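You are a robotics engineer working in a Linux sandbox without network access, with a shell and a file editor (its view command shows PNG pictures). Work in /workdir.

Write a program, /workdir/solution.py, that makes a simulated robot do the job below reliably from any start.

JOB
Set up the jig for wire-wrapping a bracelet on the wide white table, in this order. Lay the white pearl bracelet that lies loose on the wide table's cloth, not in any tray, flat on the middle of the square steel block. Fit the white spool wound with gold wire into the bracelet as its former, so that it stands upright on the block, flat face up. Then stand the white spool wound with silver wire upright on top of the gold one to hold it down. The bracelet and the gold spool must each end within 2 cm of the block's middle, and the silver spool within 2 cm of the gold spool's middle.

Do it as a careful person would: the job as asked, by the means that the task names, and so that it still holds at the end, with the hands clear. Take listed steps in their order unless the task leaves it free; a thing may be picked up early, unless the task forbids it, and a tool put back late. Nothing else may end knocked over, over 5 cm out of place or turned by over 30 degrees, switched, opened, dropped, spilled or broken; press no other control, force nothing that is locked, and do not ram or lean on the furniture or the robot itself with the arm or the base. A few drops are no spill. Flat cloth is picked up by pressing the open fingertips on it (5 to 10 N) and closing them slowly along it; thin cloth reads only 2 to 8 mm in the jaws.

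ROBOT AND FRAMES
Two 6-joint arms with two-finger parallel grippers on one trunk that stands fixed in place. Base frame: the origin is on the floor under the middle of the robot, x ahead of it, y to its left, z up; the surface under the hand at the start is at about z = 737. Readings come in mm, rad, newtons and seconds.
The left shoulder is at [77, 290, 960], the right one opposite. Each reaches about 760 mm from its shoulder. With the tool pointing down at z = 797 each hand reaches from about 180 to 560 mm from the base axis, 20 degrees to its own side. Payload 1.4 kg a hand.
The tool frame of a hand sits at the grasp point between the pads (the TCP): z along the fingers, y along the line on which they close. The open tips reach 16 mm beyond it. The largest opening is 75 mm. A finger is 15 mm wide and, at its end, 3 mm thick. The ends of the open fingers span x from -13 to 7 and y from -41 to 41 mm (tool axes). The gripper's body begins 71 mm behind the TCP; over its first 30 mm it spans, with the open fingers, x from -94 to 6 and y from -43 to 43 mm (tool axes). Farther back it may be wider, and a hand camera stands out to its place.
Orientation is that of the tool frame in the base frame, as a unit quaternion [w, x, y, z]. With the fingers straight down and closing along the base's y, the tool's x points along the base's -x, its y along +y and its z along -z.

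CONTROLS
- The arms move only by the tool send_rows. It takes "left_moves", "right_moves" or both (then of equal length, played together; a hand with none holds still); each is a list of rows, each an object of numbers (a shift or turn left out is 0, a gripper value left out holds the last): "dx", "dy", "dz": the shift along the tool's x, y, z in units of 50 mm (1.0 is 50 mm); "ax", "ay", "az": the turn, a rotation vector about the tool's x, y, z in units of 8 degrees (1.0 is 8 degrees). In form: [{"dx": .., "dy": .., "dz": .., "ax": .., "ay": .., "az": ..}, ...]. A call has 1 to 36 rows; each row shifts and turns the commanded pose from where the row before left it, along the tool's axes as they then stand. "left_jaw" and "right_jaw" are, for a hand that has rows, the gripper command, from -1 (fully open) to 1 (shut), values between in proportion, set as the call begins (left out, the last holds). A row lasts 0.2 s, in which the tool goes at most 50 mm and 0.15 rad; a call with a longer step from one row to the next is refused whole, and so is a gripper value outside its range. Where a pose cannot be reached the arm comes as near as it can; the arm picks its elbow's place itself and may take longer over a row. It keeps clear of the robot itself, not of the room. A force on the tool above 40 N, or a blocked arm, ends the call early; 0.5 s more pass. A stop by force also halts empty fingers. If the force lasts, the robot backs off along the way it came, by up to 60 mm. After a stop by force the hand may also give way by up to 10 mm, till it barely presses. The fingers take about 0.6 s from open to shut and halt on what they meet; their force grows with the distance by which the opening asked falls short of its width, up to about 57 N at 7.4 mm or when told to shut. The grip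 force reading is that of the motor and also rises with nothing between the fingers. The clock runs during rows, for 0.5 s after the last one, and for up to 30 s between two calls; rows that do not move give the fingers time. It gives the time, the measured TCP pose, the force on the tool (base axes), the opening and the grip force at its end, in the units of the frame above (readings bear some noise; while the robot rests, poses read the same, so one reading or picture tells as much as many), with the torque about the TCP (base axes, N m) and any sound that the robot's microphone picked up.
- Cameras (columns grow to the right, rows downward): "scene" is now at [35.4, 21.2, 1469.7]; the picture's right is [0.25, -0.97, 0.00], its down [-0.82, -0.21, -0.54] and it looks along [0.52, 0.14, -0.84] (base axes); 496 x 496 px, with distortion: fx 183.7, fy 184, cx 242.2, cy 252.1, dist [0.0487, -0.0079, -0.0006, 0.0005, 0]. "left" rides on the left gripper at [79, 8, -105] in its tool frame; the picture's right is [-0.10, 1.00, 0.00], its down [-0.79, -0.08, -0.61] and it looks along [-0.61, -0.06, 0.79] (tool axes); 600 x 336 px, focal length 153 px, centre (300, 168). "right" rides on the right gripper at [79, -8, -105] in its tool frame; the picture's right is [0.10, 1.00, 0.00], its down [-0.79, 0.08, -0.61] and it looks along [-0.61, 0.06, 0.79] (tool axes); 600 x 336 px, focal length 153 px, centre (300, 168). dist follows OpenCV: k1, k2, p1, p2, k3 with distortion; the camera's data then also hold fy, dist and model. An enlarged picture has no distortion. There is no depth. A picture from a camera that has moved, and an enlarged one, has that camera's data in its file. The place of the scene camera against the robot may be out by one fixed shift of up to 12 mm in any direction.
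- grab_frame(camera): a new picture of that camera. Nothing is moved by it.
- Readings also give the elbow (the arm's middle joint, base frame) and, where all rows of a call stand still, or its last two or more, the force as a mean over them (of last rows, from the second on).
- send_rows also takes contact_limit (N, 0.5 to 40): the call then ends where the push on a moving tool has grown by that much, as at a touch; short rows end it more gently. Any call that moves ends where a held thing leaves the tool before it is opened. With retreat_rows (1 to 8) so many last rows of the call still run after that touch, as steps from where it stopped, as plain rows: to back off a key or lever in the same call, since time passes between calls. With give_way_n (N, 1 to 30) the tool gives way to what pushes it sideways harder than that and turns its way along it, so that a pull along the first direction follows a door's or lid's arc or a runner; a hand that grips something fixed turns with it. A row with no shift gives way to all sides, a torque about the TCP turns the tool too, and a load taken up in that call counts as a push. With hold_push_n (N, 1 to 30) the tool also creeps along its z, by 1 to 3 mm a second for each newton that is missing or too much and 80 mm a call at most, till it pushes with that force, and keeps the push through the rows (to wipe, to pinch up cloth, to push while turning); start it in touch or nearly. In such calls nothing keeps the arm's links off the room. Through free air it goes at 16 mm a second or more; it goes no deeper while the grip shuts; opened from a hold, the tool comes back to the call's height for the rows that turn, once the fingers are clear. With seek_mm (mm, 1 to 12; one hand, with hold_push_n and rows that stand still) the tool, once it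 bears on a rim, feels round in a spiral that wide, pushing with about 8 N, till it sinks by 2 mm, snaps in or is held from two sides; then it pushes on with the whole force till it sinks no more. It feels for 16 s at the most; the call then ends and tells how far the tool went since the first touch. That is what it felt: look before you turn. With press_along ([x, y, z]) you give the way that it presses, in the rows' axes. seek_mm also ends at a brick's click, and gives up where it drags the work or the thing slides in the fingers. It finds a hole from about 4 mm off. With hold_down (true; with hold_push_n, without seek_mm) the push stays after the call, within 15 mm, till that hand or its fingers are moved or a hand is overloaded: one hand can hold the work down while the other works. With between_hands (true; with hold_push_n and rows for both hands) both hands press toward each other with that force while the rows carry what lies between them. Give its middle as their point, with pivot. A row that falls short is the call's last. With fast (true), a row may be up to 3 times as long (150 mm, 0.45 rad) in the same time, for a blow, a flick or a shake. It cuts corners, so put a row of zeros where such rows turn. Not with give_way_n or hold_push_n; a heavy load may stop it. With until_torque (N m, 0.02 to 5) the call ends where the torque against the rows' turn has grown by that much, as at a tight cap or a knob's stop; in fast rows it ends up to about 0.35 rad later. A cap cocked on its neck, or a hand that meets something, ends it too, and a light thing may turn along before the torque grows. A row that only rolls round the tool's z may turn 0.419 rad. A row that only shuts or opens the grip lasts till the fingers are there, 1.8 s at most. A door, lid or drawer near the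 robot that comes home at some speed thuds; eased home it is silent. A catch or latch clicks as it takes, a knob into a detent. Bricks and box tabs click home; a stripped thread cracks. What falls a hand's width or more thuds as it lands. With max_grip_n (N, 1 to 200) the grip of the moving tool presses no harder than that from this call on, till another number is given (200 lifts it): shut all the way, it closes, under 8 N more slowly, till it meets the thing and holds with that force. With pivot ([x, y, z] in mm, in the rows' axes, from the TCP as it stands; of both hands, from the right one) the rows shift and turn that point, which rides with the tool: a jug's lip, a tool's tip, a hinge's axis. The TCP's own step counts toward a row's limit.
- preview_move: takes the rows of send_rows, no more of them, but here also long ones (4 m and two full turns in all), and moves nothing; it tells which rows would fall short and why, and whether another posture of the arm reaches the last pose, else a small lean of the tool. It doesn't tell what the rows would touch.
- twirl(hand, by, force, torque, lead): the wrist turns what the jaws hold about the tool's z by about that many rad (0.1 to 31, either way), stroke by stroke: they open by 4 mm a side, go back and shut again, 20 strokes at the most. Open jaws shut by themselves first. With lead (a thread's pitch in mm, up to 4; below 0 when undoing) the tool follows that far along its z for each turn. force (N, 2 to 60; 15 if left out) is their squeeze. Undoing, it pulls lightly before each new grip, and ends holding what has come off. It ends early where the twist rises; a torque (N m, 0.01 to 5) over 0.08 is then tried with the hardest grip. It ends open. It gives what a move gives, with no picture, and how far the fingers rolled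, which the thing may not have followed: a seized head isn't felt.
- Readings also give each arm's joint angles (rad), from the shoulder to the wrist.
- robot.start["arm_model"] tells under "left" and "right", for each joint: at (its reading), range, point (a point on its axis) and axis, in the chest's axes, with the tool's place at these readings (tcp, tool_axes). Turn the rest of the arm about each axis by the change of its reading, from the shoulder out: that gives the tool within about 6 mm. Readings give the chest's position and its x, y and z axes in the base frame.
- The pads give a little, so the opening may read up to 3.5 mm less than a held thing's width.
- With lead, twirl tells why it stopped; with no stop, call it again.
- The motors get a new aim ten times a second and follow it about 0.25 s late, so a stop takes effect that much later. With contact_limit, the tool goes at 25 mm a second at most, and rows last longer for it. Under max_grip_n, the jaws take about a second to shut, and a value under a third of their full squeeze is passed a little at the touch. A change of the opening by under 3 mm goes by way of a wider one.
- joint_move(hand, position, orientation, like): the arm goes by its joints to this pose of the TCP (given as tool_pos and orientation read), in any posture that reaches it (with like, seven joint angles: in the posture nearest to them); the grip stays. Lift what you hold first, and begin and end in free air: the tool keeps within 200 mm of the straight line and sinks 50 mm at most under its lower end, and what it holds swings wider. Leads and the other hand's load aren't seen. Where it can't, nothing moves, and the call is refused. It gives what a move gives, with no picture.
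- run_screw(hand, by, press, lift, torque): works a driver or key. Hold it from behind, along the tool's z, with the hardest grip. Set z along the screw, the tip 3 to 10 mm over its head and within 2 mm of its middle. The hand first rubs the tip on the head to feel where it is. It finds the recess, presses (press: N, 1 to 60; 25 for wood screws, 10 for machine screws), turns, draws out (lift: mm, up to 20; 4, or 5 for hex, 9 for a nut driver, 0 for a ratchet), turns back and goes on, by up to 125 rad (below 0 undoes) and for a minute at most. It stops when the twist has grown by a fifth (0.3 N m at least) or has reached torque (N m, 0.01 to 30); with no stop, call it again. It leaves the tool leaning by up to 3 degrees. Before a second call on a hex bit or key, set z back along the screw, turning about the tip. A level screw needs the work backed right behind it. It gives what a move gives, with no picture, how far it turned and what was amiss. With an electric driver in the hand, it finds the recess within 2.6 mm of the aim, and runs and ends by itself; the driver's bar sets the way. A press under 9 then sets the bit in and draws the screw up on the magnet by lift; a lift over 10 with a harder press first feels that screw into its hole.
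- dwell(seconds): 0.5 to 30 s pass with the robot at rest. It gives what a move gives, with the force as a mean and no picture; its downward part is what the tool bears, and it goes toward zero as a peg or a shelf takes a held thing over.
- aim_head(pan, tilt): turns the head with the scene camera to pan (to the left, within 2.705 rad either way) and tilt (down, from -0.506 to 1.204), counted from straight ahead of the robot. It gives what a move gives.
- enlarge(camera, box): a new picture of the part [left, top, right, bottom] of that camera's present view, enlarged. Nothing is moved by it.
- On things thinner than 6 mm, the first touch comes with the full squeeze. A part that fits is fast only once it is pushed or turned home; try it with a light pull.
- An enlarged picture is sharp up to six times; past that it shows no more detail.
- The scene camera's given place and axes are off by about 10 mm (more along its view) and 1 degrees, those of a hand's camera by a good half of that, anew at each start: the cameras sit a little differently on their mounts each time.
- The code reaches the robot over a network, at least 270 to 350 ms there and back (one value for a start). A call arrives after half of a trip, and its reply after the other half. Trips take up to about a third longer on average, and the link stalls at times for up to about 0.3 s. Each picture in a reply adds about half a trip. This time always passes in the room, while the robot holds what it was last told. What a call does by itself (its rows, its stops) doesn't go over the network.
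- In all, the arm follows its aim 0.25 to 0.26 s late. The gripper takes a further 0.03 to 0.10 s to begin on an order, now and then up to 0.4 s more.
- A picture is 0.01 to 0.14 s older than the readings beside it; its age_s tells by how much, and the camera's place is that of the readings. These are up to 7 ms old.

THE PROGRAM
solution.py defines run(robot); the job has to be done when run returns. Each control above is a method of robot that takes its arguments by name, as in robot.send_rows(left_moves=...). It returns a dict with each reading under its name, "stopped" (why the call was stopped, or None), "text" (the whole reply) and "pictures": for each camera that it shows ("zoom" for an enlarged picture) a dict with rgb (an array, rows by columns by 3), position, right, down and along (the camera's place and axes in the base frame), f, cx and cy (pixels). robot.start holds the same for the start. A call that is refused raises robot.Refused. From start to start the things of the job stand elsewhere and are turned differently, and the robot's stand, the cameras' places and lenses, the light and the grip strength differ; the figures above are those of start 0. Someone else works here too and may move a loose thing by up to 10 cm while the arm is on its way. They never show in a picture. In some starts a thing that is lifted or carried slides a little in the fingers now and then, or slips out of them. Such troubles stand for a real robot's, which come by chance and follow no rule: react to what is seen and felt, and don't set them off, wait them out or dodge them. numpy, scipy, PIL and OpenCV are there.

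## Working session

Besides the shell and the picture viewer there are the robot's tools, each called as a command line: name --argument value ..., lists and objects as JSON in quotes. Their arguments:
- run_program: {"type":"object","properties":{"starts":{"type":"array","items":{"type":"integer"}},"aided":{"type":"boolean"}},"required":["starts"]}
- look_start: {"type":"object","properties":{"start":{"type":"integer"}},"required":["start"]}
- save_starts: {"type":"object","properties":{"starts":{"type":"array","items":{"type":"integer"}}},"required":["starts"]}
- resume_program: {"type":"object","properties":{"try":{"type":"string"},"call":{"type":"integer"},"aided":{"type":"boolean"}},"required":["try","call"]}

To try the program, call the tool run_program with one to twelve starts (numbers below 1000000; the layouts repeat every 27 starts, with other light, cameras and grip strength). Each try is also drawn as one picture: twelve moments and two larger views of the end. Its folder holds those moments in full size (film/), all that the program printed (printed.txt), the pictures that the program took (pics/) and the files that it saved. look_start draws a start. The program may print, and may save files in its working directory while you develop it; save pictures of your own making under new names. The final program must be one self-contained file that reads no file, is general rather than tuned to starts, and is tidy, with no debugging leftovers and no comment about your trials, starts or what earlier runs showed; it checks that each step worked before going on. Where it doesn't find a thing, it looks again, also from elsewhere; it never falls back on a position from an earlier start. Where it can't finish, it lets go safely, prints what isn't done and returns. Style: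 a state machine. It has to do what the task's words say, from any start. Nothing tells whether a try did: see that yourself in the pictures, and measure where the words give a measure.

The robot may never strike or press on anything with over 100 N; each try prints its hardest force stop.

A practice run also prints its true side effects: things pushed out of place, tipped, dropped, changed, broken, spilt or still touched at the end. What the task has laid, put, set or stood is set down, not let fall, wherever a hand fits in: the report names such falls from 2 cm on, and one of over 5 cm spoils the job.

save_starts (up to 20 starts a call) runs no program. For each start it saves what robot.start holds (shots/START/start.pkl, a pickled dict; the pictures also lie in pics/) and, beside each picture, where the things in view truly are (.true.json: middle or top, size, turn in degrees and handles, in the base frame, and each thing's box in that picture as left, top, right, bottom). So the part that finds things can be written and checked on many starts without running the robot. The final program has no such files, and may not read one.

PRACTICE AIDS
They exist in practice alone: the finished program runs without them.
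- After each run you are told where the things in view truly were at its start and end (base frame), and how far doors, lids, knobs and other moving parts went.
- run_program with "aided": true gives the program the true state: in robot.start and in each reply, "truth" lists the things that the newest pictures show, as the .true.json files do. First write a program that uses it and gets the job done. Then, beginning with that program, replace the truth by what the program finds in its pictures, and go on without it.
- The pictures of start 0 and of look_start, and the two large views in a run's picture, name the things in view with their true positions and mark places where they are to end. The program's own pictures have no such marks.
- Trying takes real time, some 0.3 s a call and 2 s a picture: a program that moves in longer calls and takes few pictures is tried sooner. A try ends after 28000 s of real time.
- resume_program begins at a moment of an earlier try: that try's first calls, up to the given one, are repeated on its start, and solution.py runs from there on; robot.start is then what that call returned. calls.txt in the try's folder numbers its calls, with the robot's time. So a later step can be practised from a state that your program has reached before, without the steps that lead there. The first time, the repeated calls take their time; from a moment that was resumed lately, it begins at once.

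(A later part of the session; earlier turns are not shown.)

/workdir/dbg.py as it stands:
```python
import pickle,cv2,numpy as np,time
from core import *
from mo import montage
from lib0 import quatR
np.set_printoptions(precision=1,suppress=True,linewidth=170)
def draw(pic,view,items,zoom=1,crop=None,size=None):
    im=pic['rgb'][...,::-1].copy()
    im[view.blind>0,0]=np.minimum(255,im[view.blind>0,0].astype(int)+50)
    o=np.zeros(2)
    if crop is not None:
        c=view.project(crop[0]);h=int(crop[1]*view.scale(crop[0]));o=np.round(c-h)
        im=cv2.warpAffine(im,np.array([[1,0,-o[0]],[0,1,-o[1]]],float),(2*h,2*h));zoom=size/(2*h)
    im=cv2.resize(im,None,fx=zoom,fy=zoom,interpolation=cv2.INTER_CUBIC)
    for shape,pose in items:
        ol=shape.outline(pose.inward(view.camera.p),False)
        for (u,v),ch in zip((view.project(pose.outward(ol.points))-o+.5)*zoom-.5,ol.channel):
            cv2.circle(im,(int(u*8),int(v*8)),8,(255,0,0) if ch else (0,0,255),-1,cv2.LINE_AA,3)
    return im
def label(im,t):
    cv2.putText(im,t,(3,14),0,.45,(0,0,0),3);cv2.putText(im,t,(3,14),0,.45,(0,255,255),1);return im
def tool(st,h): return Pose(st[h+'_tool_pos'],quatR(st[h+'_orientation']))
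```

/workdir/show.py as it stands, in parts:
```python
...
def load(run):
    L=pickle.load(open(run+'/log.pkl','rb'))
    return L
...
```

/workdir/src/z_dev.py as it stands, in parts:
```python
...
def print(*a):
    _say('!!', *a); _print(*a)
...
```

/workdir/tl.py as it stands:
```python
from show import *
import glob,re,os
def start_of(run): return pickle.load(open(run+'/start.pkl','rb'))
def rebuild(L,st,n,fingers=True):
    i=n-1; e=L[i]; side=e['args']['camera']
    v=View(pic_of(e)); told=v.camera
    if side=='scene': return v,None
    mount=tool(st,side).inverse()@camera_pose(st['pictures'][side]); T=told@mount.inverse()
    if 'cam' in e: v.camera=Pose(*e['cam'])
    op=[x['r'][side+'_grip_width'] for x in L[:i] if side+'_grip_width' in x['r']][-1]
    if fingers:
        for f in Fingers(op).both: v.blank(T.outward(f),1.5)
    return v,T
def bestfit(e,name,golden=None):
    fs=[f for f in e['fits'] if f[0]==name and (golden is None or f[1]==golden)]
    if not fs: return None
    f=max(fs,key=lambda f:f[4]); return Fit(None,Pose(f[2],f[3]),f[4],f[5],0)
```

run_program --starts '[27,28,29,30,31,32,60,34,35,36,37,38]'

```text
start 27: the program ran to its end; ended at 365 s after 303 calls; force stops 0; side effects: none; picture: runs/026_start27/film.png
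truly, at the start (base frame, mm): pearl bracelet middle [538.0, -46.0, 749.0], turned 20.0 degrees; steel bench block middle [409.0, -75.0, 755.0], turned 164.0 degrees; wire spool middle [604.0, 93.0, 758.0], turned -98.0 degrees; wire spool middle [364.0, 41.0, 758.0], turned 161.0 degrees; silicone mat middle [500.0, -410.0, 746.0], turned -1.0 degrees; gingham napkin middle [500.0, -410.0, 745.0], its own corners [[374.0, -557.0, 745.0], [619.0, -563.0, 745.0], [626.0, -263.0, 745.0], [381.0, -257.0, 745.0]], 100% lying open; silicone mat middle [510.0, 311.0, 746.0], turned 7.0 degrees; lemon napkin middle [510.0, 311.0, 745.0], its own corners [[384.0, 164.0, 745.0], [629.0, 158.0, 745.0], [636.0, 458.0, 745.0], [391.0, 464.0, 745.0]], 100% lying open
truly, at the end (base frame, mm): pearl bracelet middle [401.0, -75.0, 769.0], turned -21.0 degrees; steel bench block middle [409.0, -75.0, 755.0], turned 164.0 degrees; wire spool middle [401.0, -75.0, 778.0], turned -130.0 degrees; wire spool middle [400.0, -74.0, 804.0], turned 141.0 degrees; silicone mat middle [500.0, -410.0, 746.0], turned -1.0 degrees; gingham napkin middle [500.0, -410.0, 745.0], its own corners [[374.0, -557.0, 745.0], [619.0, -563.0, 745.0], [626.0, -263.0, 745.0], [381.0, -257.0, 745.0]], 100% lying open; silicone mat middle [510.0, 311.0, 746.0], turned 7.0 degrees; lemon napkin middle [510.0, 311.0, 745.0], its own corners [[384.0, 164.0, 745.0], [629.0, 158.0, 745.0], [636.0, 458.0, 745.0], [391.0, 464.0, 745.0]], 100% lying open; resin bottle cap middle [507.0, -685.0, 806.0], turned -17.0 degrees; ultraviolet torch middle [563.0, 642.0, 790.0], turned 61.0 degrees; small resin bottle middle [507.0, -685.0, 770.0], turned -17.0 degrees; resin bottle cap middle [622.0, 603.0, 806.0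], turned 39.0 degrees; small resin bottle middle [622.0, 603.0, 770.0], turned 39.0 degrees; ultraviolet torch button middle [564.0, -737.0, 838.0], slid to -0.0 (shut 0.0, open 2.0); stirring stick middle [681.0, -501.0, 746.0], turned 13.0 degrees
truly, parts that move: ultraviolet torch button slides from 0 (shut) to 2 (open) mm: -0 at the start, -0 to -0 on the way, -0 at the end
descend: the silver spool is no longer where it was seen
The jig is set up.

start 28: the program ran to its end; ended at 317 s after 251 calls; force stops 0; side effects: none; picture: runs/026_start28/film.png
truly, at the start (base frame, mm): pearl bracelet middle [545.0, -122.0, 749.0], turned -147.0 degrees; steel bench block middle [590.0, 13.0, 755.0], turned -89.0 degrees; wire spool middle [601.0, 155.0, 758.0], turned 156.0 degrees; wire spool middle [480.0, 147.0, 758.0], turned 19.0 degrees; silicone mat middle [560.0, 361.0, 746.0], turned 7.0 degrees; lemon napkin middle [560.0, 361.0, 745.0], its own corners [[434.0, 214.0, 745.0], [679.0, 208.0, 745.0], [686.0, 508.0, 745.0], [441.0, 514.0, 745.0]], 100% lying open; silicone mat middle [550.0, -360.0, 746.0], turned -1.0 degrees; gingham napkin middle [550.0, -360.0, 745.0], its own corners [[424.0, -507.0, 745.0], [669.0, -513.0, 745.0], [676.0, -213.0, 745.0], [431.0, -207.0, 745.0]], 100% lying open; small resin bottle middle [557.0, -635.0, 770.0], turned -17.0 degrees; stirring stick middle [747.0, 163.0, 746.0], turned 25.0 degrees; stirring stick middle [762.0, 170.0, 746.0], turned 25.0 degrees; necklace cord middle [511.0, -706.0, 746.0]
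truly, at the end (base frame, mm): pearl bracelet middle [588.0, 13.0, 769.0], turned -132.0 degrees; steel bench block middle [590.0, 13.0, 755.0], turned -88.0 degrees; wire spool middle [588.0, 12.0, 778.0], turned 153.0 degrees; wire spool middle [590.0, 13.0, 804.0], turned 11.0 degrees; silicone mat middle [550.0, -360.0, 746.0], turned -1.0 degrees; silicone mat middle [560.0, 361.0, 746.0], turned 7.0 degrees; gingham napkin middle [550.0, -360.0, 745.0], its own corners [[424.0, -507.0, 745.0], [669.0, -513.0, 745.0], [676.0, -213.0, 745.0], [431.0, -207.0, 745.0]], 100% lying open; lemon napkin middle [560.0, 361.0, 745.0], its own corners [[434.0, 214.0, 745.0], [679.0, 208.0, 745.0], [686.0, 508.0, 745.0], [441.0, 514.0, 745.0]], 100% lying open; resin bottle cap middle [557.0, -635.0, 806.0], turned -17.0 degrees; small resin bottle middle [557.0, -635.0, 770.0], turned -17.0 degrees; ultraviolet torch button middle [613.0, 692.0, 838.0], slid to -0.0 (shut 0.0, open 2.0); necklace cord middle [511.0, -706.0, 746.0]
truly, parts that move: ultraviolet torch button slides from 0 (shut) to 2 (open) mm: -0 at the start, -0 to -0 on the way, -0 at the end; jet lighter trigger slides from 0 (shut) to 2 (open) mm: -0 at the start, -0 to -0 on the way, -0 at the end
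The jig is set up.

start 29: the program ran to its end; ended at 299 s after 239 calls; force stops 0; side effects: none; picture: runs/026_start29/film.png
truly, at the start (base frame, mm): pearl bracelet middle [547.0, -69.0, 749.0], turned 142.0 degrees; steel bench block middle [435.0, 87.0, 755.0], turned 165.0 degrees; wire spool middle [530.0, 210.0, 758.0], turned 145.0 degrees; wire spool middle [306.0, 92.0, 758.0], turned 74.0 degrees; resin bottle cap middle [457.0, -585.0, 806.0], turned -17.0 degrees; small resin bottle middle [457.0, -585.0, 770.0], turned -17.0 degrees; ultraviolet torch button middle [514.0, -637.0, 838.0], slid to -0.0 (shut 0.0, open 2.0); silicone mat middle [450.0, -310.0, 746.0], turned -1.0 degrees; gingham napkin middle [450.0, -310.0, 745.0], its own corners [[324.0, -457.0, 745.0], [569.0, -463.0, 745.0], [576.0, -163.0, 745.0], [331.0, -157.0, 745.0]], 100% lying open; necklace cord middle [411.0, -656.0, 746.0]; ultraviolet torch middle [514.0, -637.0, 790.0], turned 48.0 degrees; stirring stick middle [631.0, -401.0, 746.0], turned 13.0 degrees; clear tub middle [640.0, -561.0, 770.0], turned 0.0 degrees; stirring stick middle [647.0, -398.0, 746.0], turned 13.0 degrees; tissue pompom middle [622.0, -757.0, 862.0], turned -20.0 degrees; dotted gift bag middle [604.0, -751.0, 810.0], turned -20.0 degrees
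truly, at the end (base frame, mm): pearl bracelet middle [431.0, 89.0, 769.0], turned 168.0 degrees; steel bench block middle [435.0, 87.0, 755.0], turned 165.0 degrees; wire spool middle [430.0, 89.0, 778.0], turned 123.0 degrees; wire spool middle [428.0, 91.0, 804.0], turned 80.0 degrees; silicone mat middle [460.0, 411.0, 746.0], turned 7.0 degrees; lemon napkin middle [460.0, 411.0, 745.0], its own corners [[334.0, 264.0, 745.0], [579.0, 258.0, 745.0], [586.0, 558.0, 745.0], [341.0, 564.0, 745.0]], 100% lying open; silicone mat middle [450.0, -310.0, 746.0], turned -1.0 degrees; gingham napkin middle [450.0, -310.0, 745.0], its own corners [[324.0, -457.0, 745.0], [569.0, -463.0, 745.0], [576.0, -163.0, 745.0], [331.0, -157.0, 745.0]], 100% lying open; resin bottle cap middle [457.0, -585.0, 806.0], turned -17.0 degrees; small resin bottle middle [457.0, -585.0, 770.0], turned -17.0 degrees; ultraviolet torch button middle [514.0, -637.0, 838.0], slid to -0.0 (shut 0.0, open 2.0); ultraviolet torch middle [514.0, -637.0, 790.0], turned 48.0 degrees; necklace cord middle [411.0, -656.0, 746.0]; stirring stick middle [631.0, -401.0, 746.0], turned 13.0 degrees; stirring stick middle [647.0, -398.0, 746.0], turned 13.0 degrees; clear tub middle [640.0, -561.0, 770.0], turned 0.0 degrees
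truly, parts that move: ultraviolet torch button slides from 0 (shut) to 2 (open) mm: -0 at the start, -0 to -0 on the way, -0 at the end
carry: the left hand does not see the bracelet
The jig is set up.

start 30: the program ran to its end; ended at 266 s after 203 calls; force stops 0; side effects: none; picture: runs/026_start30/film.png
truly, at the start (base frame, mm): pearl bracelet middle [452.0, -118.0, 749.0], turned -126.0 degrees; steel bench block middle [586.0, 6.0, 755.0], turned 176.0 degrees; wire spool middle [461.0, 125.0, 758.0], turned 70.0 degrees; wire spool middle [411.0, 6.0, 758.0], turned -142.0 degrees; silicone mat middle [450.0, -360.0, 746.0], turned -1.0 degrees; gingham napkin middle [450.0, -360.0, 745.0], its own corners [[324.0, -507.0, 745.0], [569.0, -513.0, 745.0], [576.0, -213.0, 745.0], [331.0, -207.0, 745.0]], 100% lying open; silicone mat middle [460.0, 361.0, 746.0], turned 7.0 degrees; lemon napkin middle [460.0, 361.0, 745.0], its own corners [[334.0, 214.0, 745.0], [579.0, 208.0, 745.0], [586.0, 508.0, 745.0], [341.0, 514.0, 745.0]], 100% lying open; stirring stick middle [647.0, 163.0, 746.0], turned 25.0 degrees; stirring stick middle [662.0, 170.0, 746.0], turned 25.0 degrees; stirring stick middle [631.0, -451.0, 746.0], turned 13.0 degrees; stirring stick middle [647.0, -448.0, 746.0], turned 13.0 degrees; jet lighter middle [778.0, -286.0, 799.0], turned 93.0 degrees
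truly, at the end (base frame, mm): pearl bracelet middle [583.0, 11.0, 769.0], turned -118.0 degrees; steel bench block middle [586.0, 6.0, 755.0], turned 176.0 degrees; wire spool middle [583.0, 11.0, 778.0], turned 45.0 degrees; wire spool middle [583.0, 11.0, 804.0], turned -132.0 degrees; silicone mat middle [450.0, -360.0, 746.0], turned -1.0 degrees; silicone mat middle [460.0, 361.0, 746.0], turned 7.0 degrees; gingham napkin middle [450.0, -360.0, 745.0], its own corners [[324.0, -507.0, 745.0], [569.0, -513.0, 745.0], [576.0, -213.0, 745.0], [331.0, -207.0, 745.0]], 100% lying open; lemon napkin middle [460.0, 361.0, 745.0], its own corners [[334.0, 214.0, 745.0], [579.0, 208.0, 745.0], [586.0, 508.0, 745.0], [341.0, 514.0, 745.0]], 100% lying open; resin bottle cap middle [457.0, -635.0, 806.0], turned -17.0 degrees; small resin bottle middle [457.0, -635.0, 770.0], turned -17.0 degrees; ultraviolet torch button middle [514.0, -687.0, 838.0], slid to -0.0 (shut 0.0, open 2.0); ultraviolet torch button middle [513.0, 692.0, 838.0], slid to -0.0 (shut 0.0, open 2.0); stirring stick middle [631.0, -451.0, 746.0], turned 13.0 degrees; resin bottle cap middle [572.0, 653.0, 806.0], turned 39.0 degrees; ultraviolet torch middle [514.0, -687.0, 790.0], turned 48.0 degrees; necklace cord middle [411.0, -706.0, 746.0]
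truly, parts that move: ultraviolet torch button slides from 0 (shut) to 2 (open) mm: -0 at the start, -0 to -0 on the way, -0 at the end
The jig is set up.

start 31: the program ran to its end; ended at 220 s after 185 calls; force stops 0; side effects: none; picture: runs/026_start31/film.png
truly, at the start (base frame, mm): pearl bracelet middle [552.0, -123.0, 749.0], turned -166.0 degrees; steel bench block middle [383.0, -52.0, 755.0], turned -108.0 degrees; wire spool middle [495.0, 90.0, 758.0], turned -180.0 degrees; wire spool middle [389.0, 101.0, 758.0], turned -164.0 degrees; silicone mat middle [450.0, -410.0, 746.0], turned -1.0 degrees; gingham napkin middle [450.0, -410.0, 745.0], its own corners [[324.0, -557.0, 745.0], [569.0, -563.0, 745.0], [576.0, -263.0, 745.0], [331.0, -257.0, 745.0]], 100% lying open; resin bottle cap middle [457.0, -685.0, 806.0], turned -17.0 degrees; small resin bottle middle [457.0, -685.0, 770.0], turned -17.0 degrees; silicone mat middle [460.0, 311.0, 746.0], turned 7.0 degrees; lemon napkin middle [460.0, 311.0, 745.0], its own corners [[334.0, 164.0, 745.0], [579.0, 158.0, 745.0], [586.0, 458.0, 745.0], [341.0, 464.0, 745.0]], 100% lying open; ultraviolet torch button middle [514.0, -737.0, 838.0], slid to -0.0 (shut 0.0, open 2.0); necklace cord middle [411.0, -756.0, 746.0]; ultraviolet torch middle [514.0, -737.0, 790.0], turned 48.0 degrees; stirring stick middle [631.0, -501.0, 746.0], turned 13.0 degrees; stirring stick middle [647.0, -498.0, 746.0], turned 13.0 degrees; stirring stick middle [647.0, 113.0, 746.0], turned 25.0 degrees
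truly, at the end (base frame, mm): pearl bracelet middle [383.0, -49.0, 769.0], turned -160.0 degrees; steel bench block middle [383.0, -52.0, 755.0], turned -108.0 degrees; wire spool middle [384.0, -49.0, 778.0], turned 158.0 degrees; wire spool middle [382.0, -50.0, 804.0], turned 180.0 degrees; silicone mat middle [450.0, -410.0, 746.0], turned -1.0 degrees; gingham napkin middle [450.0, -410.0, 745.0], its own corners [[324.0, -557.0, 745.0], [569.0, -563.0, 745.0], [576.0, -263.0, 745.0], [331.0, -257.0, 745.0]], 100% lying open; silicone mat middle [460.0, 311.0, 746.0], turned 7.0 degrees; lemon napkin middle [460.0, 311.0, 745.0], its own corners [[334.0, 164.0, 745.0], [579.0, 158.0, 745.0], [586.0, 458.0, 745.0], [341.0, 464.0, 745.0]], 100% lying open; ultraviolet torch button middle [513.0, 642.0, 838.0], slid to -0.0 (shut 0.0, open 2.0); resin bottle cap middle [572.0, 603.0, 806.0], turned 39.0 degrees; ultraviolet torch middle [513.0, 642.0, 790.0], turned 61.0 degrees; resin bottle cap middle [457.0, -685.0, 806.0], turned -17.0 degrees; small resin bottle middle [572.0, 603.0, 770.0], turned 39.0 degrees; small resin bottle middle [457.0, -685.0, 770.0], turned -17.0 degrees; stirring stick middle [631.0, -501.0, 746.0], turned 13.0 degrees; stirring stick middle [647.0, -498.0, 746.0], turned 13.0 degrees
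truly, parts that move: ultraviolet torch button slides from 0 (shut) to 2 (open) mm: -0 at the start, -0 to -0 on the way, -0 at the end
The jig is set up.

start 32: the program ran to its end; ended at 384 s after 287 calls; force stops 0; side effects: none; picture: runs/026_start32/film.png
truly, at the start (base frame, mm): pearl bracelet middle [391.0, 2.0, 749.0], turned 66.0 degrees; steel bench block middle [525.0, 60.0, 755.0], turned -4.0 degrees; wire spool middle [623.0, 51.0, 758.0], turned 77.0 degrees; wire spool middle [406.0, 133.0, 758.0], turned 91.0 degrees; silicone mat middle [510.0, 411.0, 746.0], turned 7.0 degrees; lemon napkin middle [510.0, 411.0, 745.0], its own corners [[384.0, 264.0, 745.0], [629.0, 258.0, 745.0], [636.0, 558.0, 745.0], [391.0, 564.0, 745.0]], 100% lying open; silicone mat middle [500.0, -310.0, 746.0], turned -1.0 degrees; gingham napkin middle [500.0, -310.0, 745.0], its own corners [[374.0, -457.0, 745.0], [619.0, -463.0, 745.0], [626.0, -163.0, 745.0], [381.0, -157.0, 745.0]], 100% lying open; stirring stick middle [697.0, 213.0, 746.0], turned 25.0 degrees; stirring stick middle [712.0, 220.0, 746.0], turned 25.0 degrees
truly, at the end (base frame, mm): pearl bracelet middle [524.0, 64.0, 769.0], turned 54.0 degrees; steel bench block middle [525.0, 60.0, 755.0], turned -3.0 degrees; wire spool middle [524.0, 64.0, 778.0], turned 66.0 degrees; wire spool middle [523.0, 65.0, 804.0], turned 78.0 degrees; silicone mat middle [510.0, 411.0, 746.0], turned 7.0 degrees; lemon napkin middle [510.0, 411.0, 745.0], its own corners [[384.0, 264.0, 745.0], [629.0, 258.0, 745.0], [636.0, 558.0, 745.0], [391.0, 564.0, 745.0]], 100% lying open; silicone mat middle [500.0, -310.0, 746.0], turned -1.0 degrees; gingham napkin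 middle [500.0, -310.0, 745.0], its own corners [[374.0, -457.0, 745.0], [619.0, -463.0, 745.0], [626.0, -163.0, 745.0], [381.0, -157.0, 745.0]], 100% lying open; resin bottle cap middle [507.0, -585.0, 806.0], turned -17.0 degrees; small resin bottle middle [507.0, -585.0, 770.0], turned -17.0 degrees; necklace cord middle [461.0, -656.0, 746.0]; ultraviolet torch middle [564.0, -637.0, 790.0], turned 48.0 degrees; stirring stick middle [681.0, -401.0, 746.0], turned 13.0 degrees; ultraviolet torch button middle [563.0, 742.0, 838.0], slid to -0.0 (shut 0.0, open 2.0); stirring stick middle [697.0, -398.0, 746.0], turned 13.0 degrees
truly, parts that move: ultraviolet torch button slides from 0 (shut) to 2 (open) mm: -0 at the start, -0 to -0 on the way, -0 at the end
lift: the left arm stopped: stopped in row 6 (left hand): the held thing left the tool; the commanded pose is now the measured one
descend: the silver spool is no longer where it was seen
lift: the left arm stopped: stopped in row 6 (left hand): the held thing left the tool; the commanded pose is now the measured one
The jig is set up.

start 60: the program ran to its end; ended at 247 s after 193 calls; force stops 0; side effects: none; picture: runs/026_start60/film.png
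truly, at the start (base frame, mm): pearl bracelet middle [410.0, -130.0, 749.0], turned -59.0 degrees; steel bench block middle [559.0, -50.0, 755.0], turned 169.0 degrees; wire spool middle [625.0, 118.0, 758.0], turned -82.0 degrees; wire spool middle [436.0, 153.0, 758.0], turned 56.0 degrees; silicone mat middle [500.0, -360.0, 746.0], turned -1.0 degrees; gingham napkin middle [500.0, -360.0, 745.0], its own corners [[374.0, -507.0, 745.0], [619.0, -513.0, 745.0], [626.0, -213.0, 745.0], [381.0, -207.0, 745.0]], 100% lying open; silicone mat middle [510.0, 361.0, 746.0], turned 7.0 degrees; lemon napkin middle [510.0, 361.0, 745.0], its own corners [[384.0, 214.0, 745.0], [629.0, 208.0, 745.0], [636.0, 508.0, 745.0], [391.0, 514.0, 745.0]], 100% lying open
truly, at the end (base frame, mm): pearl bracelet middle [556.0, -48.0, 769.0], turned -60.0 degrees; steel bench block middle [559.0, -50.0, 755.0], turned 169.0 degrees; wire spool middle [556.0, -47.0, 778.0], turned -102.0 degrees; wire spool middle [555.0, -49.0, 804.0], turned 33.0 degrees; silicone mat middle [500.0, -360.0, 746.0], turned -1.0 degrees; gingham napkin middle [500.0, -360.0, 745.0], its own corners [[374.0, -507.0, 745.0], [619.0, -513.0, 745.0], [626.0, -213.0, 745.0], [381.0, -207.0, 745.0]], 100% lying open; silicone mat middle [510.0, 361.0, 746.0], turned 7.0 degrees; lemon napkin middle [510.0, 361.0, 745.0], its own corners [[384.0, 214.0, 745.0], [629.0, 208.0, 745.0], [636.0, 508.0, 745.0], [391.0, 514.0, 745.0]], 100% lying open; resin bottle cap middle [507.0, -635.0, 806.0], turned -17.0 degrees; small resin bottle middle [507.0, -635.0, 770.0], turned -17.0 degrees; ultraviolet torch button middle [563.0, 692.0, 838.0], slid to -0.0 (shut 0.0, open 2.0); necklace cord middle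 [461.0, -706.0, 746.0]; ultraviolet torch middle [564.0, -687.0, 790.0], turned 48.0 degrees; ultraviolet torch middle [563.0, 692.0, 790.0], turned 61.0 degrees; resin bottle cap middle [622.0, 653.0, 806.0], turned 39.0 degrees; stirring stick middle [681.0, -451.0, 746.0], turned 13.0 degrees
truly, parts that move: ultraviolet torch button slides from 0 (shut) to 2 (open) mm: -0 at the start, -0 to -0 on the way, -0 at the end; jet lighter trigger slides from 0 (shut) to 2 (open) mm: -0 at the start, -0 to -0 on the way, -0 at the end
The jig is set up.

start 34: the program ran to its end; ended at 311 s after 235 calls; force stops 0; side effects: none; picture: runs/026_start34/film.png
truly, at the start (base frame, mm): pearl bracelet middle [462.0, -152.0, 749.0], turned 150.0 degrees; steel bench block middle [611.0, -68.0, 755.0], turned -24.0 degrees; wire spool middle [560.0, 170.0, 758.0], turned -69.0 degrees; wire spool middle [427.0, 121.0, 758.0], turned 39.0 degrees; silicone mat middle [510.0, 361.0, 746.0], turned 7.0 degrees; lemon napkin middle [510.0, 361.0, 745.0], its own corners [[384.0, 214.0, 745.0], [629.0, 208.0, 745.0], [636.0, 508.0, 745.0], [391.0, 514.0, 745.0]], 100% lying open; silicone mat middle [500.0, -360.0, 746.0], turned -1.0 degrees; gingham napkin middle [500.0, -360.0, 745.0], its own corners [[374.0, -507.0, 745.0], [619.0, -513.0, 745.0], [626.0, -213.0, 745.0], [381.0, -207.0, 745.0]], 100% lying open; small resin bottle middle [507.0, -635.0, 770.0], turned -17.0 degrees; necklace cord middle [461.0, -706.0, 746.0]; stirring stick middle [697.0, 163.0, 746.0], turned 25.0 degrees; stirring stick middle [712.0, 170.0, 746.0], turned 25.0 degrees; ultraviolet torch middle [564.0, -687.0, 790.0], turned 48.0 degrees
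truly, at the end (base frame, mm): pearl bracelet middle [608.0, -69.0, 769.0], turned 145.0 degrees; steel bench block middle [611.0, -68.0, 755.0], turned -24.0 degrees; wire spool middle [607.0, -69.0, 778.0], turned -110.0 degrees; wire spool middle [608.0, -71.0, 804.0], turned 13.0 degrees; silicone mat middle [500.0, -360.0, 746.0], turned -1.0 degrees; gingham napkin middle [500.0, -360.0, 745.0], its own corners [[374.0, -507.0, 745.0], [619.0, -513.0, 745.0], [626.0, -213.0, 745.0], [381.0, -207.0, 745.0]], 100% lying open; silicone mat middle [510.0, 361.0, 746.0], turned 7.0 degrees; lemon napkin middle [510.0, 361.0, 745.0], its own corners [[384.0, 214.0, 745.0], [629.0, 208.0, 745.0], [636.0, 508.0, 745.0], [391.0, 514.0, 745.0]], 100% lying open; resin bottle cap middle [507.0, -635.0, 806.0], turned -17.0 degrees; small resin bottle middle [507.0, -635.0, 770.0], turned -17.0 degrees; ultraviolet torch button middle [564.0, -687.0, 838.0], slid to -0.0 (shut 0.0, open 2.0); ultraviolet torch button middle [563.0, 692.0, 838.0], slid to -0.0 (shut 0.0, open 2.0); necklace cord middle [461.0, -706.0, 746.0]; ultraviolet torch middle [564.0, -687.0, 790.0], turned 48.0 degrees; ultraviolet torch middle [563.0, 692.0, 790.0], turned 61.0 degrees; resin bottle cap middle [622.0, 653.0, 806.0], turned 39.0 degrees
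truly, parts that move: ultraviolet torch button slides from 0 (shut) to 2 (open) mm: -0 at the start, -0 to -0 on the way, -0 at the end; jet lighter trigger slides from 0 (shut) to 2 (open) mm: -0 at the start, -0 to -0 on the way, -0 at the end
The jig is set up.

start 35: the program ran to its end; ended at 337 s after 274 calls; force stops 0; side effects: none; picture: runs/026_start35/film.png
truly, at the start (base frame, mm): pearl bracelet middle [426.0, -145.0, 749.0], turned 153.0 degrees; steel bench block middle [574.0, -28.0, 755.0], turned 180.0 degrees; wire spool middle [688.0, 52.0, 758.0], turned -130.0 degrees; wire spool middle [407.0, 61.0, 758.0], turned 171.0 degrees; silicone mat middle [500.0, -360.0, 746.0], turned -1.0 degrees; gingham napkin middle [500.0, -360.0, 745.0], its own corners [[374.0, -507.0, 745.0], [619.0, -513.0, 745.0], [626.0, -213.0, 745.0], [381.0, -207.0, 745.0]], 100% lying open; silicone mat middle [510.0, 361.0, 746.0], turned 7.0 degrees; lemon napkin middle [510.0, 361.0, 745.0], its own corners [[384.0, 214.0, 745.0], [629.0, 208.0, 745.0], [636.0, 508.0, 745.0], [391.0, 514.0, 745.0]], 100% lying open
truly, at the end (base frame, mm): pearl bracelet middle [566.0, -22.0, 769.0], turned 143.0 degrees; steel bench block middle [574.0, -28.0, 755.0], turned 180.0 degrees; wire spool middle [566.0, -22.0, 778.0], turned -146.0 degrees; wire spool middle [565.0, -23.0, 804.0], turned 153.0 degrees; silicone mat middle [500.0, -360.0, 746.0], turned -1.0 degrees; gingham napkin middle [500.0, -360.0, 745.0], its own corners [[374.0, -507.0, 745.0], [619.0, -513.0, 745.0], [626.0, -213.0, 745.0], [381.0, -207.0, 745.0]], 100% lying open; silicone mat middle [510.0, 361.0, 746.0], turned 7.0 degrees; lemon napkin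 middle [510.0, 361.0, 745.0], its own corners [[384.0, 214.0, 745.0], [629.0, 208.0, 745.0], [636.0, 508.0, 745.0], [391.0, 514.0, 745.0]], 100% lying open; resin bottle cap middle [507.0, -635.0, 806.0], turned -17.0 degrees; small resin bottle middle [507.0, -635.0, 770.0], turned -17.0 degrees; ultraviolet torch button middle [564.0, -687.0, 838.0], slid to -0.0 (shut 0.0, open 2.0); ultraviolet torch button middle [563.0, 692.0, 838.0], slid to -0.0 (shut 0.0, open 2.0); necklace cord middle [461.0, -706.0, 746.0]; ultraviolet torch middle [564.0, -687.0, 790.0], turned 48.0 degrees; ultraviolet torch middle [563.0, 692.0, 790.0], turned 61.0 degrees; resin bottle cap middle [622.0, 653.0, 806.0], turned 39.0 degrees
truly, parts that move: ultraviolet torch button slides from 0 (shut) to 2 (open) mm: -0 at the start, -0 to -0 on the way, -0 at the end; jet lighter trigger slides from 0 (shut) to 2 (open) mm: -0 at the start, -0 to -0 on the way, -0 at the end
The jig is set up.

start 36: the program ran to its end; ended at 384 s after 291 calls; force stops 0; side effects: none; picture: runs/026_start36/film.png
truly, at the start (base frame, mm): pearl bracelet middle [402.0, -106.0, 749.0], turned 142.0 degrees; steel bench block middle [616.0, -56.0, 755.0], turned 126.0 degrees; wire spool middle [524.0, 170.0, 758.0], turned 14.0 degrees; wire spool middle [411.0, 93.0, 758.0], turned 14.0 degrees; silicone mat middle [500.0, -360.0, 746.0], turned -1.0 degrees; gingham napkin middle [500.0, -360.0, 745.0], its own corners [[374.0, -507.0, 745.0], [619.0, -513.0, 745.0], [626.0, -213.0, 745.0], [381.0, -207.0, 745.0]], 100% lying open; silicone mat middle [510.0, 361.0, 746.0], turned 7.0 degrees; lemon napkin middle [510.0, 361.0, 745.0], its own corners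 [[384.0, 214.0, 745.0], [629.0, 208.0, 745.0], [636.0, 508.0, 745.0], [391.0, 514.0, 745.0]], 100% lying open
truly, at the end (base frame, mm): pearl bracelet middle [617.0, -59.0, 769.0], turned 127.0 degrees; steel bench block middle [616.0, -56.0, 755.0], turned 126.0 degrees; wire spool middle [617.0, -59.0, 778.0], turned -38.0 degrees; wire spool middle [617.0, -60.0, 804.0], turned -11.0 degrees; silicone mat middle [500.0, -360.0, 746.0], turned -1.0 degrees; gingham napkin middle [500.0, -360.0, 745.0], its own corners [[374.0, -507.0, 745.0], [619.0, -513.0, 745.0], [626.0, -213.0, 745.0], [381.0, -207.0, 745.0]], 100% lying open; silicone mat middle [510.0, 361.0, 746.0], turned 7.0 degrees; lemon napkin middle [510.0, 361.0, 745.0], its own corners [[384.0, 214.0, 745.0], [629.0, 208.0, 745.0], [636.0, 508.0, 745.0], [391.0, 514.0, 745.0]], 100% lying open; resin bottle cap middle [507.0, -635.0, 806.0], turned -17.0 degrees; small resin bottle middle [507.0, -635.0, 770.0], turned -17.0 degrees; ultraviolet torch button middle [563.0, 692.0, 838.0], slid to -0.0 (shut 0.0, open 2.0); necklace cord middle [461.0, -706.0, 746.0]; ultraviolet torch middle [564.0, -687.0, 790.0], turned 48.0 degrees; ultraviolet torch middle [563.0, 692.0, 790.0], turned 61.0 degrees; resin bottle cap middle [622.0, 653.0, 806.0], turned 39.0 degrees; stirring stick middle [681.0, -451.0, 746.0], turned 13.0 degrees
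truly, parts that move: ultraviolet torch button slides from 0 (shut) to 2 (open) mm: -0 at the start, -0 to -0 on the way, -0 at the end
lift: the right arm stopped: stopped in row 5 (right hand): the held thing left the tool; the commanded pose is now the measured one
The jig is set up.

start 37: the program ran to its end; ended at 325 s after 249 calls; force stops 0; side effects: none; picture: runs/026_start37/film.png
truly, at the start (base frame, mm): pearl bracelet middle [411.0, -94.0, 749.0], turned 24.0 degrees; steel bench block middle [554.0, 10.0, 755.0], turned 124.0 degrees; wire spool middle [446.0, 188.0, 758.0], turned 142.0 degrees; wire spool middle [417.0, 63.0, 758.0], turned 62.0 degrees; silicone mat middle [450.0, -310.0, 746.0], turned -1.0 degrees; gingham napkin middle [450.0, -310.0, 745.0], its own corners [[324.0, -457.0, 745.0], [569.0, -463.0, 745.0], [576.0, -163.0, 745.0], [331.0, -157.0, 745.0]], 100% lying open; silicone mat middle [460.0, 411.0, 746.0], turned 7.0 degrees; lemon napkin middle [460.0, 411.0, 745.0], its own corners [[334.0, 264.0, 745.0], [579.0, 258.0, 745.0], [586.0, 558.0, 745.0], [341.0, 564.0, 745.0]], 100% lying open; stirring stick middle [631.0, -401.0, 746.0], turned 13.0 degrees; stirring stick middle [647.0, -398.0, 746.0], turned 13.0 degrees; stirring stick middle [647.0, 213.0, 746.0], turned 25.0 degrees; jet lighter middle [778.0, -236.0, 799.0], turned 93.0 degrees; stirring stick middle [662.0, 220.0, 746.0], turned 25.0 degrees
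truly, at the end (base frame, mm): pearl bracelet middle [551.0, 13.0, 769.0], turned 19.0 degrees; steel bench block middle [554.0, 10.0, 755.0], turned 124.0 degrees; wire spool middle [551.0, 13.0, 778.0], turned 126.0 degrees; wire spool middle [552.0, 14.0, 804.0], turned 65.0 degrees; silicone mat middle [460.0, 411.0, 746.0], turned 7.0 degrees; lemon napkin middle [460.0, 411.0, 745.0], its own corners [[334.0, 264.0, 745.0], [579.0, 258.0, 745.0], [586.0, 558.0, 745.0], [341.0, 564.0, 745.0]], 100% lying open; silicone mat middle [450.0, -310.0, 746.0], turned -1.0 degrees; gingham napkin middle [450.0, -310.0, 745.0], its own corners [[324.0, -457.0, 745.0], [569.0, -463.0, 745.0], [576.0, -163.0, 745.0], [331.0, -157.0, 745.0]], 100% lying open; resin bottle cap middle [457.0, -585.0, 806.0], turned -17.0 degrees; small resin bottle middle [457.0, -585.0, 770.0], turned -17.0 degrees; ultraviolet torch button middle [514.0, -637.0, 838.0], slid to -0.0 (shut 0.0, open 2.0); ultraviolet torch middle [514.0, -637.0, 790.0], turned 48.0 degrees; necklace cord middle [411.0, -656.0, 746.0]; stirring stick middle [631.0, -401.0, 746.0], turned 13.0 degrees; stirring stick middle [647.0, -398.0, 746.0], turned 13.0 degrees; ultraviolet torch button middle [513.0, 742.0, 838.0], slid to -0.0 (shut 0.0, open 2.0)
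truly, parts that move: ultraviolet torch button slides from 0 (shut) to 2 (open) mm: -0 at the start, -0 to -0 on the way, -0 at the end
carry: the steel block is out of reach with this grip
The jig is set up.

start 38: the program ran to its end; ended at 266 s after 198 calls; force stops 0; side effects: none; picture: runs/026_start38/film.png
truly, at the start (base frame, mm): pearl bracelet middle [364.0, -112.0, 749.0], turned 86.0 degrees; steel bench block middle [540.0, 18.0, 755.0], turned -162.0 degrees; wire spool middle [548.0, 134.0, 758.0], turned 128.0 degrees; wire spool middle [354.0, 134.0, 758.0], turned 129.0 degrees; silicone mat middle [510.0, 361.0, 746.0], turned 7.0 degrees; lemon napkin middle [510.0, 361.0, 745.0], its own corners [[384.0, 214.0, 745.0], [629.0, 208.0, 745.0], [636.0, 508.0, 745.0], [391.0, 514.0, 745.0]], 100% lying open; silicone mat middle [500.0, -360.0, 746.0], turned -1.0 degrees; gingham napkin middle [500.0, -360.0, 745.0], its own corners [[374.0, -507.0, 745.0], [619.0, -513.0, 745.0], [626.0, -213.0, 745.0], [381.0, -207.0, 745.0]], 100% lying open; stirring stick middle [697.0, 163.0, 746.0], turned 25.0 degrees; stirring stick middle [712.0, 170.0, 746.0], turned 25.0 degrees
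truly, at the end (base frame, mm): pearl bracelet middle [544.0, 22.0, 769.0], turned 100.0 degrees; steel bench block middle [540.0, 18.0, 755.0], turned -162.0 degrees; wire spool middle [543.0, 22.0, 778.0], turned 112.0 degrees; wire spool middle [546.0, 22.0, 804.0], turned 132.0 degrees; silicone mat middle [500.0, -360.0, 746.0], turned -1.0 degrees; silicone mat middle [510.0, 361.0, 746.0], turned 7.0 degrees; gingham napkin middle [500.0, -360.0, 745.0], its own corners [[374.0, -507.0, 745.0], [619.0, -513.0, 745.0], [626.0, -213.0, 745.0], [381.0, -207.0, 745.0]], 100% lying open; lemon napkin middle [510.0, 361.0, 745.0], its own corners [[384.0, 214.0, 745.0], [629.0, 208.0, 745.0], [636.0, 508.0, 745.0], [391.0, 514.0, 745.0]], 100% lying open; resin bottle cap middle [507.0, -635.0, 806.0], turned -17.0 degrees; small resin bottle middle [507.0, -635.0, 770.0], turned -17.0 degrees; ultraviolet torch button middle [563.0, 692.0, 838.0], slid to -0.0 (shut 0.0, open 2.0); necklace cord middle [461.0, -706.0, 746.0]; ultraviolet torch middle [564.0, -687.0, 790.0], turned 48.0 degrees; ultraviolet torch middle [563.0, 692.0, 790.0], turned 61.0 degrees; resin bottle cap middle [622.0, 653.0, 806.0], turned 39.0 degrees; stirring stick middle [681.0, -451.0, 746.0], turned 13.0 degrees
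truly, parts that move: ultraviolet torch button slides from 0 (shut) to 2 (open) mm: -0 at the start, -0 to -0 on the way, -0 at the end
descend: the silver spool is no longer where it was seen
The jig is set up.
```

```bash
cd /workdir; grep -v " mv " runs/026_start29/trace.txt | grep -B8 -A14 "^!! carry" | cut -c1-230; echo; grep -B12 "^!! carry" runs/026_start37/trace.txt | cut -c1-220; grep choose runs/026_start37/trace.txt | cut -c1-200; for s in 27 28 29 30 31 32 60 34 35 36 37 38; do echo -n "$s: "; grep -c "== unhook" runs/026_start$s/trace.txt | tr '\n' ' '; grep -c "^  G " runs/026_start$s/trace.txt; done
```

```text
  track gold spool [531.7 207.1 743. ] lean [-0.7 -1. ] 81 Sp0.62/1.0
  track gold spool [531.6 206.9 743.2] lean [-0.7 -0.9] 84 Sp0.63/1.0
== grasp gold spool
  held [ 2.8 -0.  32.1] lean [0.2 0.1] 86 Sp0.65/0.9 Sp0.65/0.9 Sp0.65/0.9 Sp0.65/0.9
== lift gold spool
  held [ 3.5  0.2 31.4] lean [1.1 2.4] 89 Sp0.63/0.9 Sp0.63/0.9 Sp0.63/0.9 Sp0.63/0.9
== carry gold spool
  held [ 3.7 -0.  31.5] lean [-3.9 -5.6] 93 Sp0.62/0.9 Sp0.62/0.9 Sp0.62/0.9 Sp0.62/0.9
!! carry: the left hand does not see the bracelet
== recover gold spool
== put_aside gold spool
== release gold spool
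== revisit gold spool
  search steel block [437.2  82.2 746.4] lean [-0.3  0.3] 116 Bl0.47/1.0 Bl0.53/1.0 Bl0.69/1.0 Bl0.69/1.0 mount [-1.2 -1.3  8.8]
== inspect gold spool
  REL brace [-2.6 -2.6  0.4] 1.3 steel ok 117 Br0.55 Bl0.69
== survey gold spool
  scene gold spool [512. 207.]  q 0.00 other 0.40
  scene silver spool [296.8  90.6]  q 0.53 other 0.49
choose gold spool left tilt 12 swing 0 0.0 spot None [array([437.4,  82. ]), array([439.1,  78.9]), array([517.7, 215.6]), array([302.5,  99.1])] [5.7 8.5 0. ]
== approach gold spool
  search gold spool [528.5 205.3 742.3] lean [-0.7 -1.3] 127 Sp0.60/1.0 Sp0.60/1.0 Sp0.60/1.0 Sp0.60/1.0 mount [-1.2 -1.3  8.8]
== descend gold spool

  track bracelet [418.4 -83.1 738.6] lean [2.1 4.1] 34 Br0.48/0.8
== grasp bracelet
   35 mv l t47.6 p [406.9 -53.2 757.9] d [-1.2  1.  -0.1] lag [ 8.2 -6.4 14.3] F [-0.3, 0.3, 3.9] w 8.5 19.3 span 452  
  held [-6.9 31.9 15.9] lean [ 0.2 -0.2] 36 Br0.49/0.8 Br0.49/0.8 Br0.17/0.8 Br0.17/0.8
== lift bracelet
   37 mv l t49.9 p [398.6 -40.7 773.4] d [-9.4 13.3 15.3] lag [-0.1  6.1 -9.4] F [0.3, 0.5, -2.2] w 8.5 19.6 span 455  
   38 mv l t51.6 p [398.3 -40.3 801.7] d [-0.3  0.4 28.3] lag [-0.4  6.5 -8.7] F [0.0, 0.4, -1.7] w 8.5 19.0 span 459  
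  held [-5.9 31.6 14.1] lean [3.2 1.7] 39 Br0.11/1.0 Br0.16/0.8 Br0.07/1.0 Br0.16/0.8 Br0.09/1.0
== carry bracelet
   40 mv l t57.3 p [533.9  48.8 804.6] d [134.5  89.9   2.7] lag [ 0.1 -1.2  5.1] F [-3.6, 3.0, 0.4] w 8.5 19.4 span 498  
  held [-5.9 31.7 14.6] lean [-0.6 -1.1] 41 Br0.38/0.8 Br0.38/0.8 Br0.38/0.8 Br0.36/0.8
  search steel block [556.2  21.6 736.4] lean [1.6 5.2] 42 Bl0.86/0.7 Bl0.71/0.7 Bl0.48/0.7 Bl0.78/0.7 mount [ 5.2  4.7 -7.2]
!! carry: the steel block is out of reach with this grip
choose bracelet left tilt -12 swing -114 -33.0 spot None [array([551.3,  14.3]), array([412.9, -90.3]), array([443.6, 187.8]), array([416.6,  64.2])] [0. 0. 0.]
choose bracelet left tilt 30 swing -25 -33.0 spot None [array([553.1,  22.8]), array([417.6, -83.5]), array([445.4, 196.3]), array([418.4,  72.7])] [1.8 8.5 0. ]
choose gold spool left tilt 32 swing 0 0.0 spot None [array([553.5,  14.8]), array([558.3,  16.4]), array([441.5, 196.3]), array([414.4,  72.7])] [-2.1  8.5  0. ]
choose silver spool left tilt 30 swing 0 0.0 spot None [array([554.3,  16.7]), array([553.8,  19.1]), array([554.7,  18.8]), array([415.3,  71.6])] [-1.3  7.4  0. ]
27: 1 43
28: 0 30
29: 0 10
30: 0 17
31: 0 8
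32: 0 11
60: 0 12
34: 0 9
35: 1 46
36: 0 19
37: 0 9
38: 0 8
```

View /workdir/runs/026_start32/film.png

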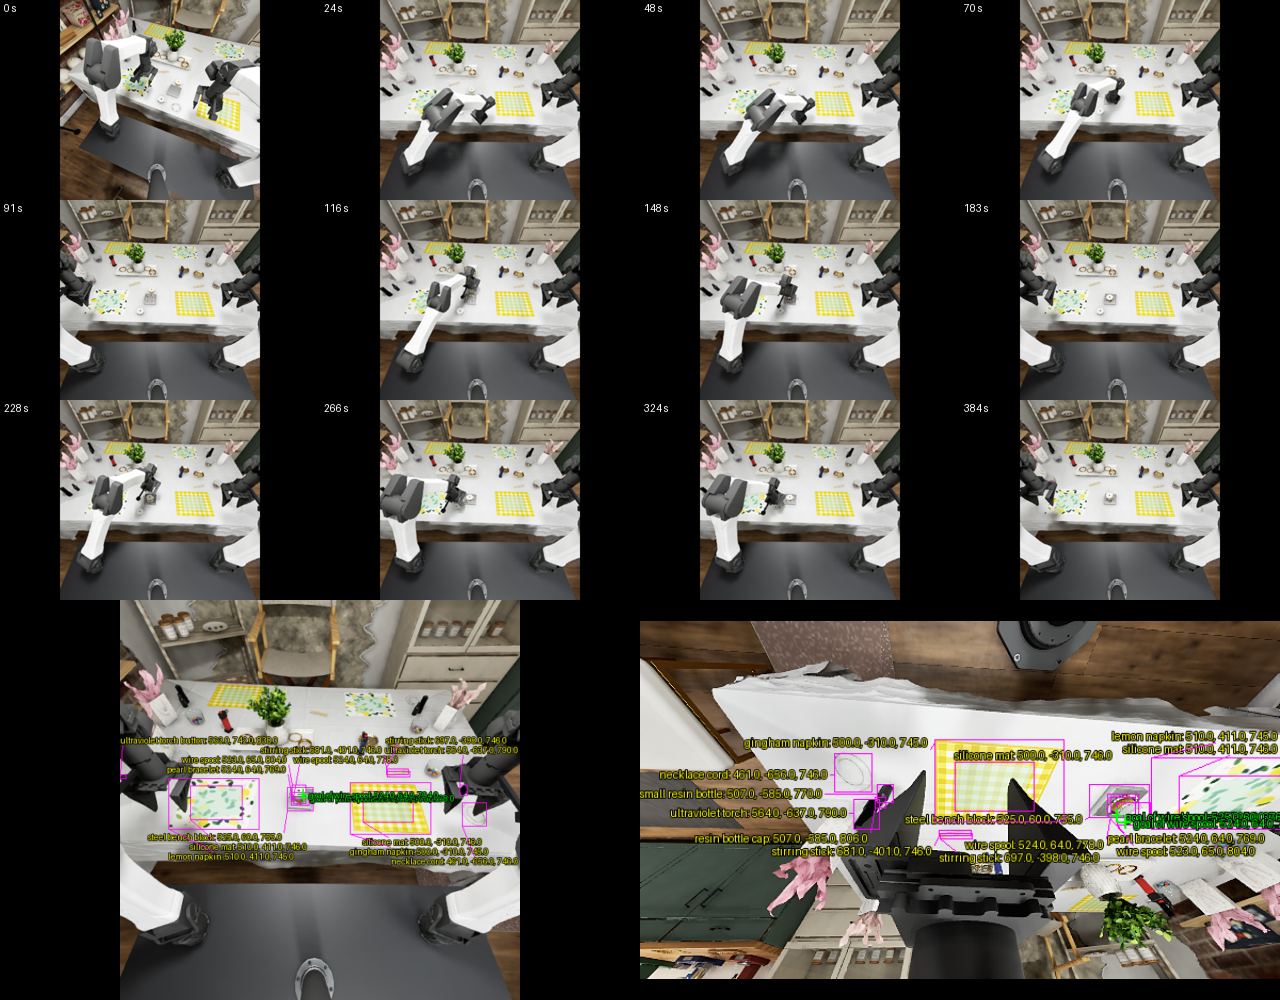

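```bash
cd /workdir && python - <<'EOF'
from tl import *
run='runs/026_start29'; L=load(run)
for n in (93,94,95):
    e=L[n-1]; print(n,e['call'],[(f[0][:2],round(float(f[4]),2),round(float(f[5]),2),f[2].round().tolist()) for f in e['fits']])
EOF
python show.py runs/026_start29 3 0.8 93 94 95; for r in runs/025_* runs/026_*; do grep -h "search bracelet" $r/trace.txt | sed -n '2p' | sed -E 's/.*\] [0-9]+ (Br.*) mount.*/\1/' ; done
```

```text
93 enlarge [('Sp', 0.62, 0.89, [429.0, 93.0, 783.0]), ('Sp', 0.62, 0.89, [429.0, 93.0, 783.0]), ('Sp', 0.62, 0.89, [429.0, 93.0, 783.0]), ('Sp', 0.62, 0.89, [429.0, 93.0, 783.0])]
94 enlarge [('Br', 0.66, 0.24, [438.0, 78.0, 767.0]), ('Br', 0.26, 0.28, [442.0, 70.0, 756.0]), ('Br', 0.56, 0.24, [438.0, 77.0, 766.0]), ('Br', 0.67, 0.24, [438.0, 78.0, 767.0])]
95 enlarge [('Br', 0.09, 0.84, [399.0, 48.0, 750.0]), ('Br', 0.09, 0.84, [398.0, 48.0, 752.0]), ('Br', 0.57, 0.23, [439.0, 77.0, 765.0]), ('Br', 0.55, 0.24, [440.0, 75.0, 764.0])]
Br0.55/0.6 Br0.55/0.6 Br0.55/0.6 Br0.56/0.6
Br0.52/0.4 Br0.30/0.4 Br0.31/0.4 Br0.28/0.4
Br0.46/0.6 Br0.46/0.6 Br0.46/0.6 Br0.12/0.8
Br0.57/0.5 Br0.57/0.5 Br0.57/0.5 Br0.22/0.5
Br0.44/0.3 Br0.44/0.3 Br0.44/0.3 Br0.07/0.8
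Br0.56/0.9 Br0.57/0.9 Br0.56/0.9 Br0.16/0.9
Br0.57/0.5 Br0.12/0.9 Br0.56/0.5 Br0.57/0.5
Br0.47/0.5 Br0.47/0.5 Br0.47/0.5 Br0.11/0.9
Br0.64/1.0 Br0.63/1.0 Br0.64/1.0 Br0.64/1.0
Br0.53/0.6 Br0.48/0.6 Br0.50/0.6 Br0.48/0.6
Br0.40/0.7 Br0.42/0.7 Br0.39/0.7 Br0.40/0.7
Br0.58/0.6 Br0.58/0.6 Br0.57/0.6 Br0.58/0.6
Br0.57/0.6 Br0.57/0.6 Br0.57/0.6 Br0.12/1.0
Br0.56/0.6 Br0.56/0.6 Br0.56/0.6 Br0.21/0.6
Br0.56/0.5 Br0.56/0.5 Br0.56/0.5 Br0.24/0.5
Br0.64/0.6 Br0.64/0.6 Br0.64/0.6 Br0.44/0.6
Br0.30/0.4 Br0.15/0.7 Br0.16/0.8 Br0.39/0.4
Br0.55/0.6 Br0.55/0.6 Br0.54/0.6 Br0.12/0.9
Br0.44/1.0 Br0.44/1.0 Br0.44/1.0 Br0.41/1.0
Br0.50/0.6 Br0.50/0.6 Br0.50/0.6 Br0.21/0.5
Br0.47/0.7 Br0.48/0.7 Br0.32/0.7 Br0.50/0.7Traceback (most recent call last):
  File "/workdir/show.py", line 22, in <module>
    run=glob.glob('runs/'+sys.argv[1])[0]; L=load(run)
        ~~~~~~~~~~~~~~~~~~~~~~~~~~~~~~^^^
IndexError: list index out of range
```

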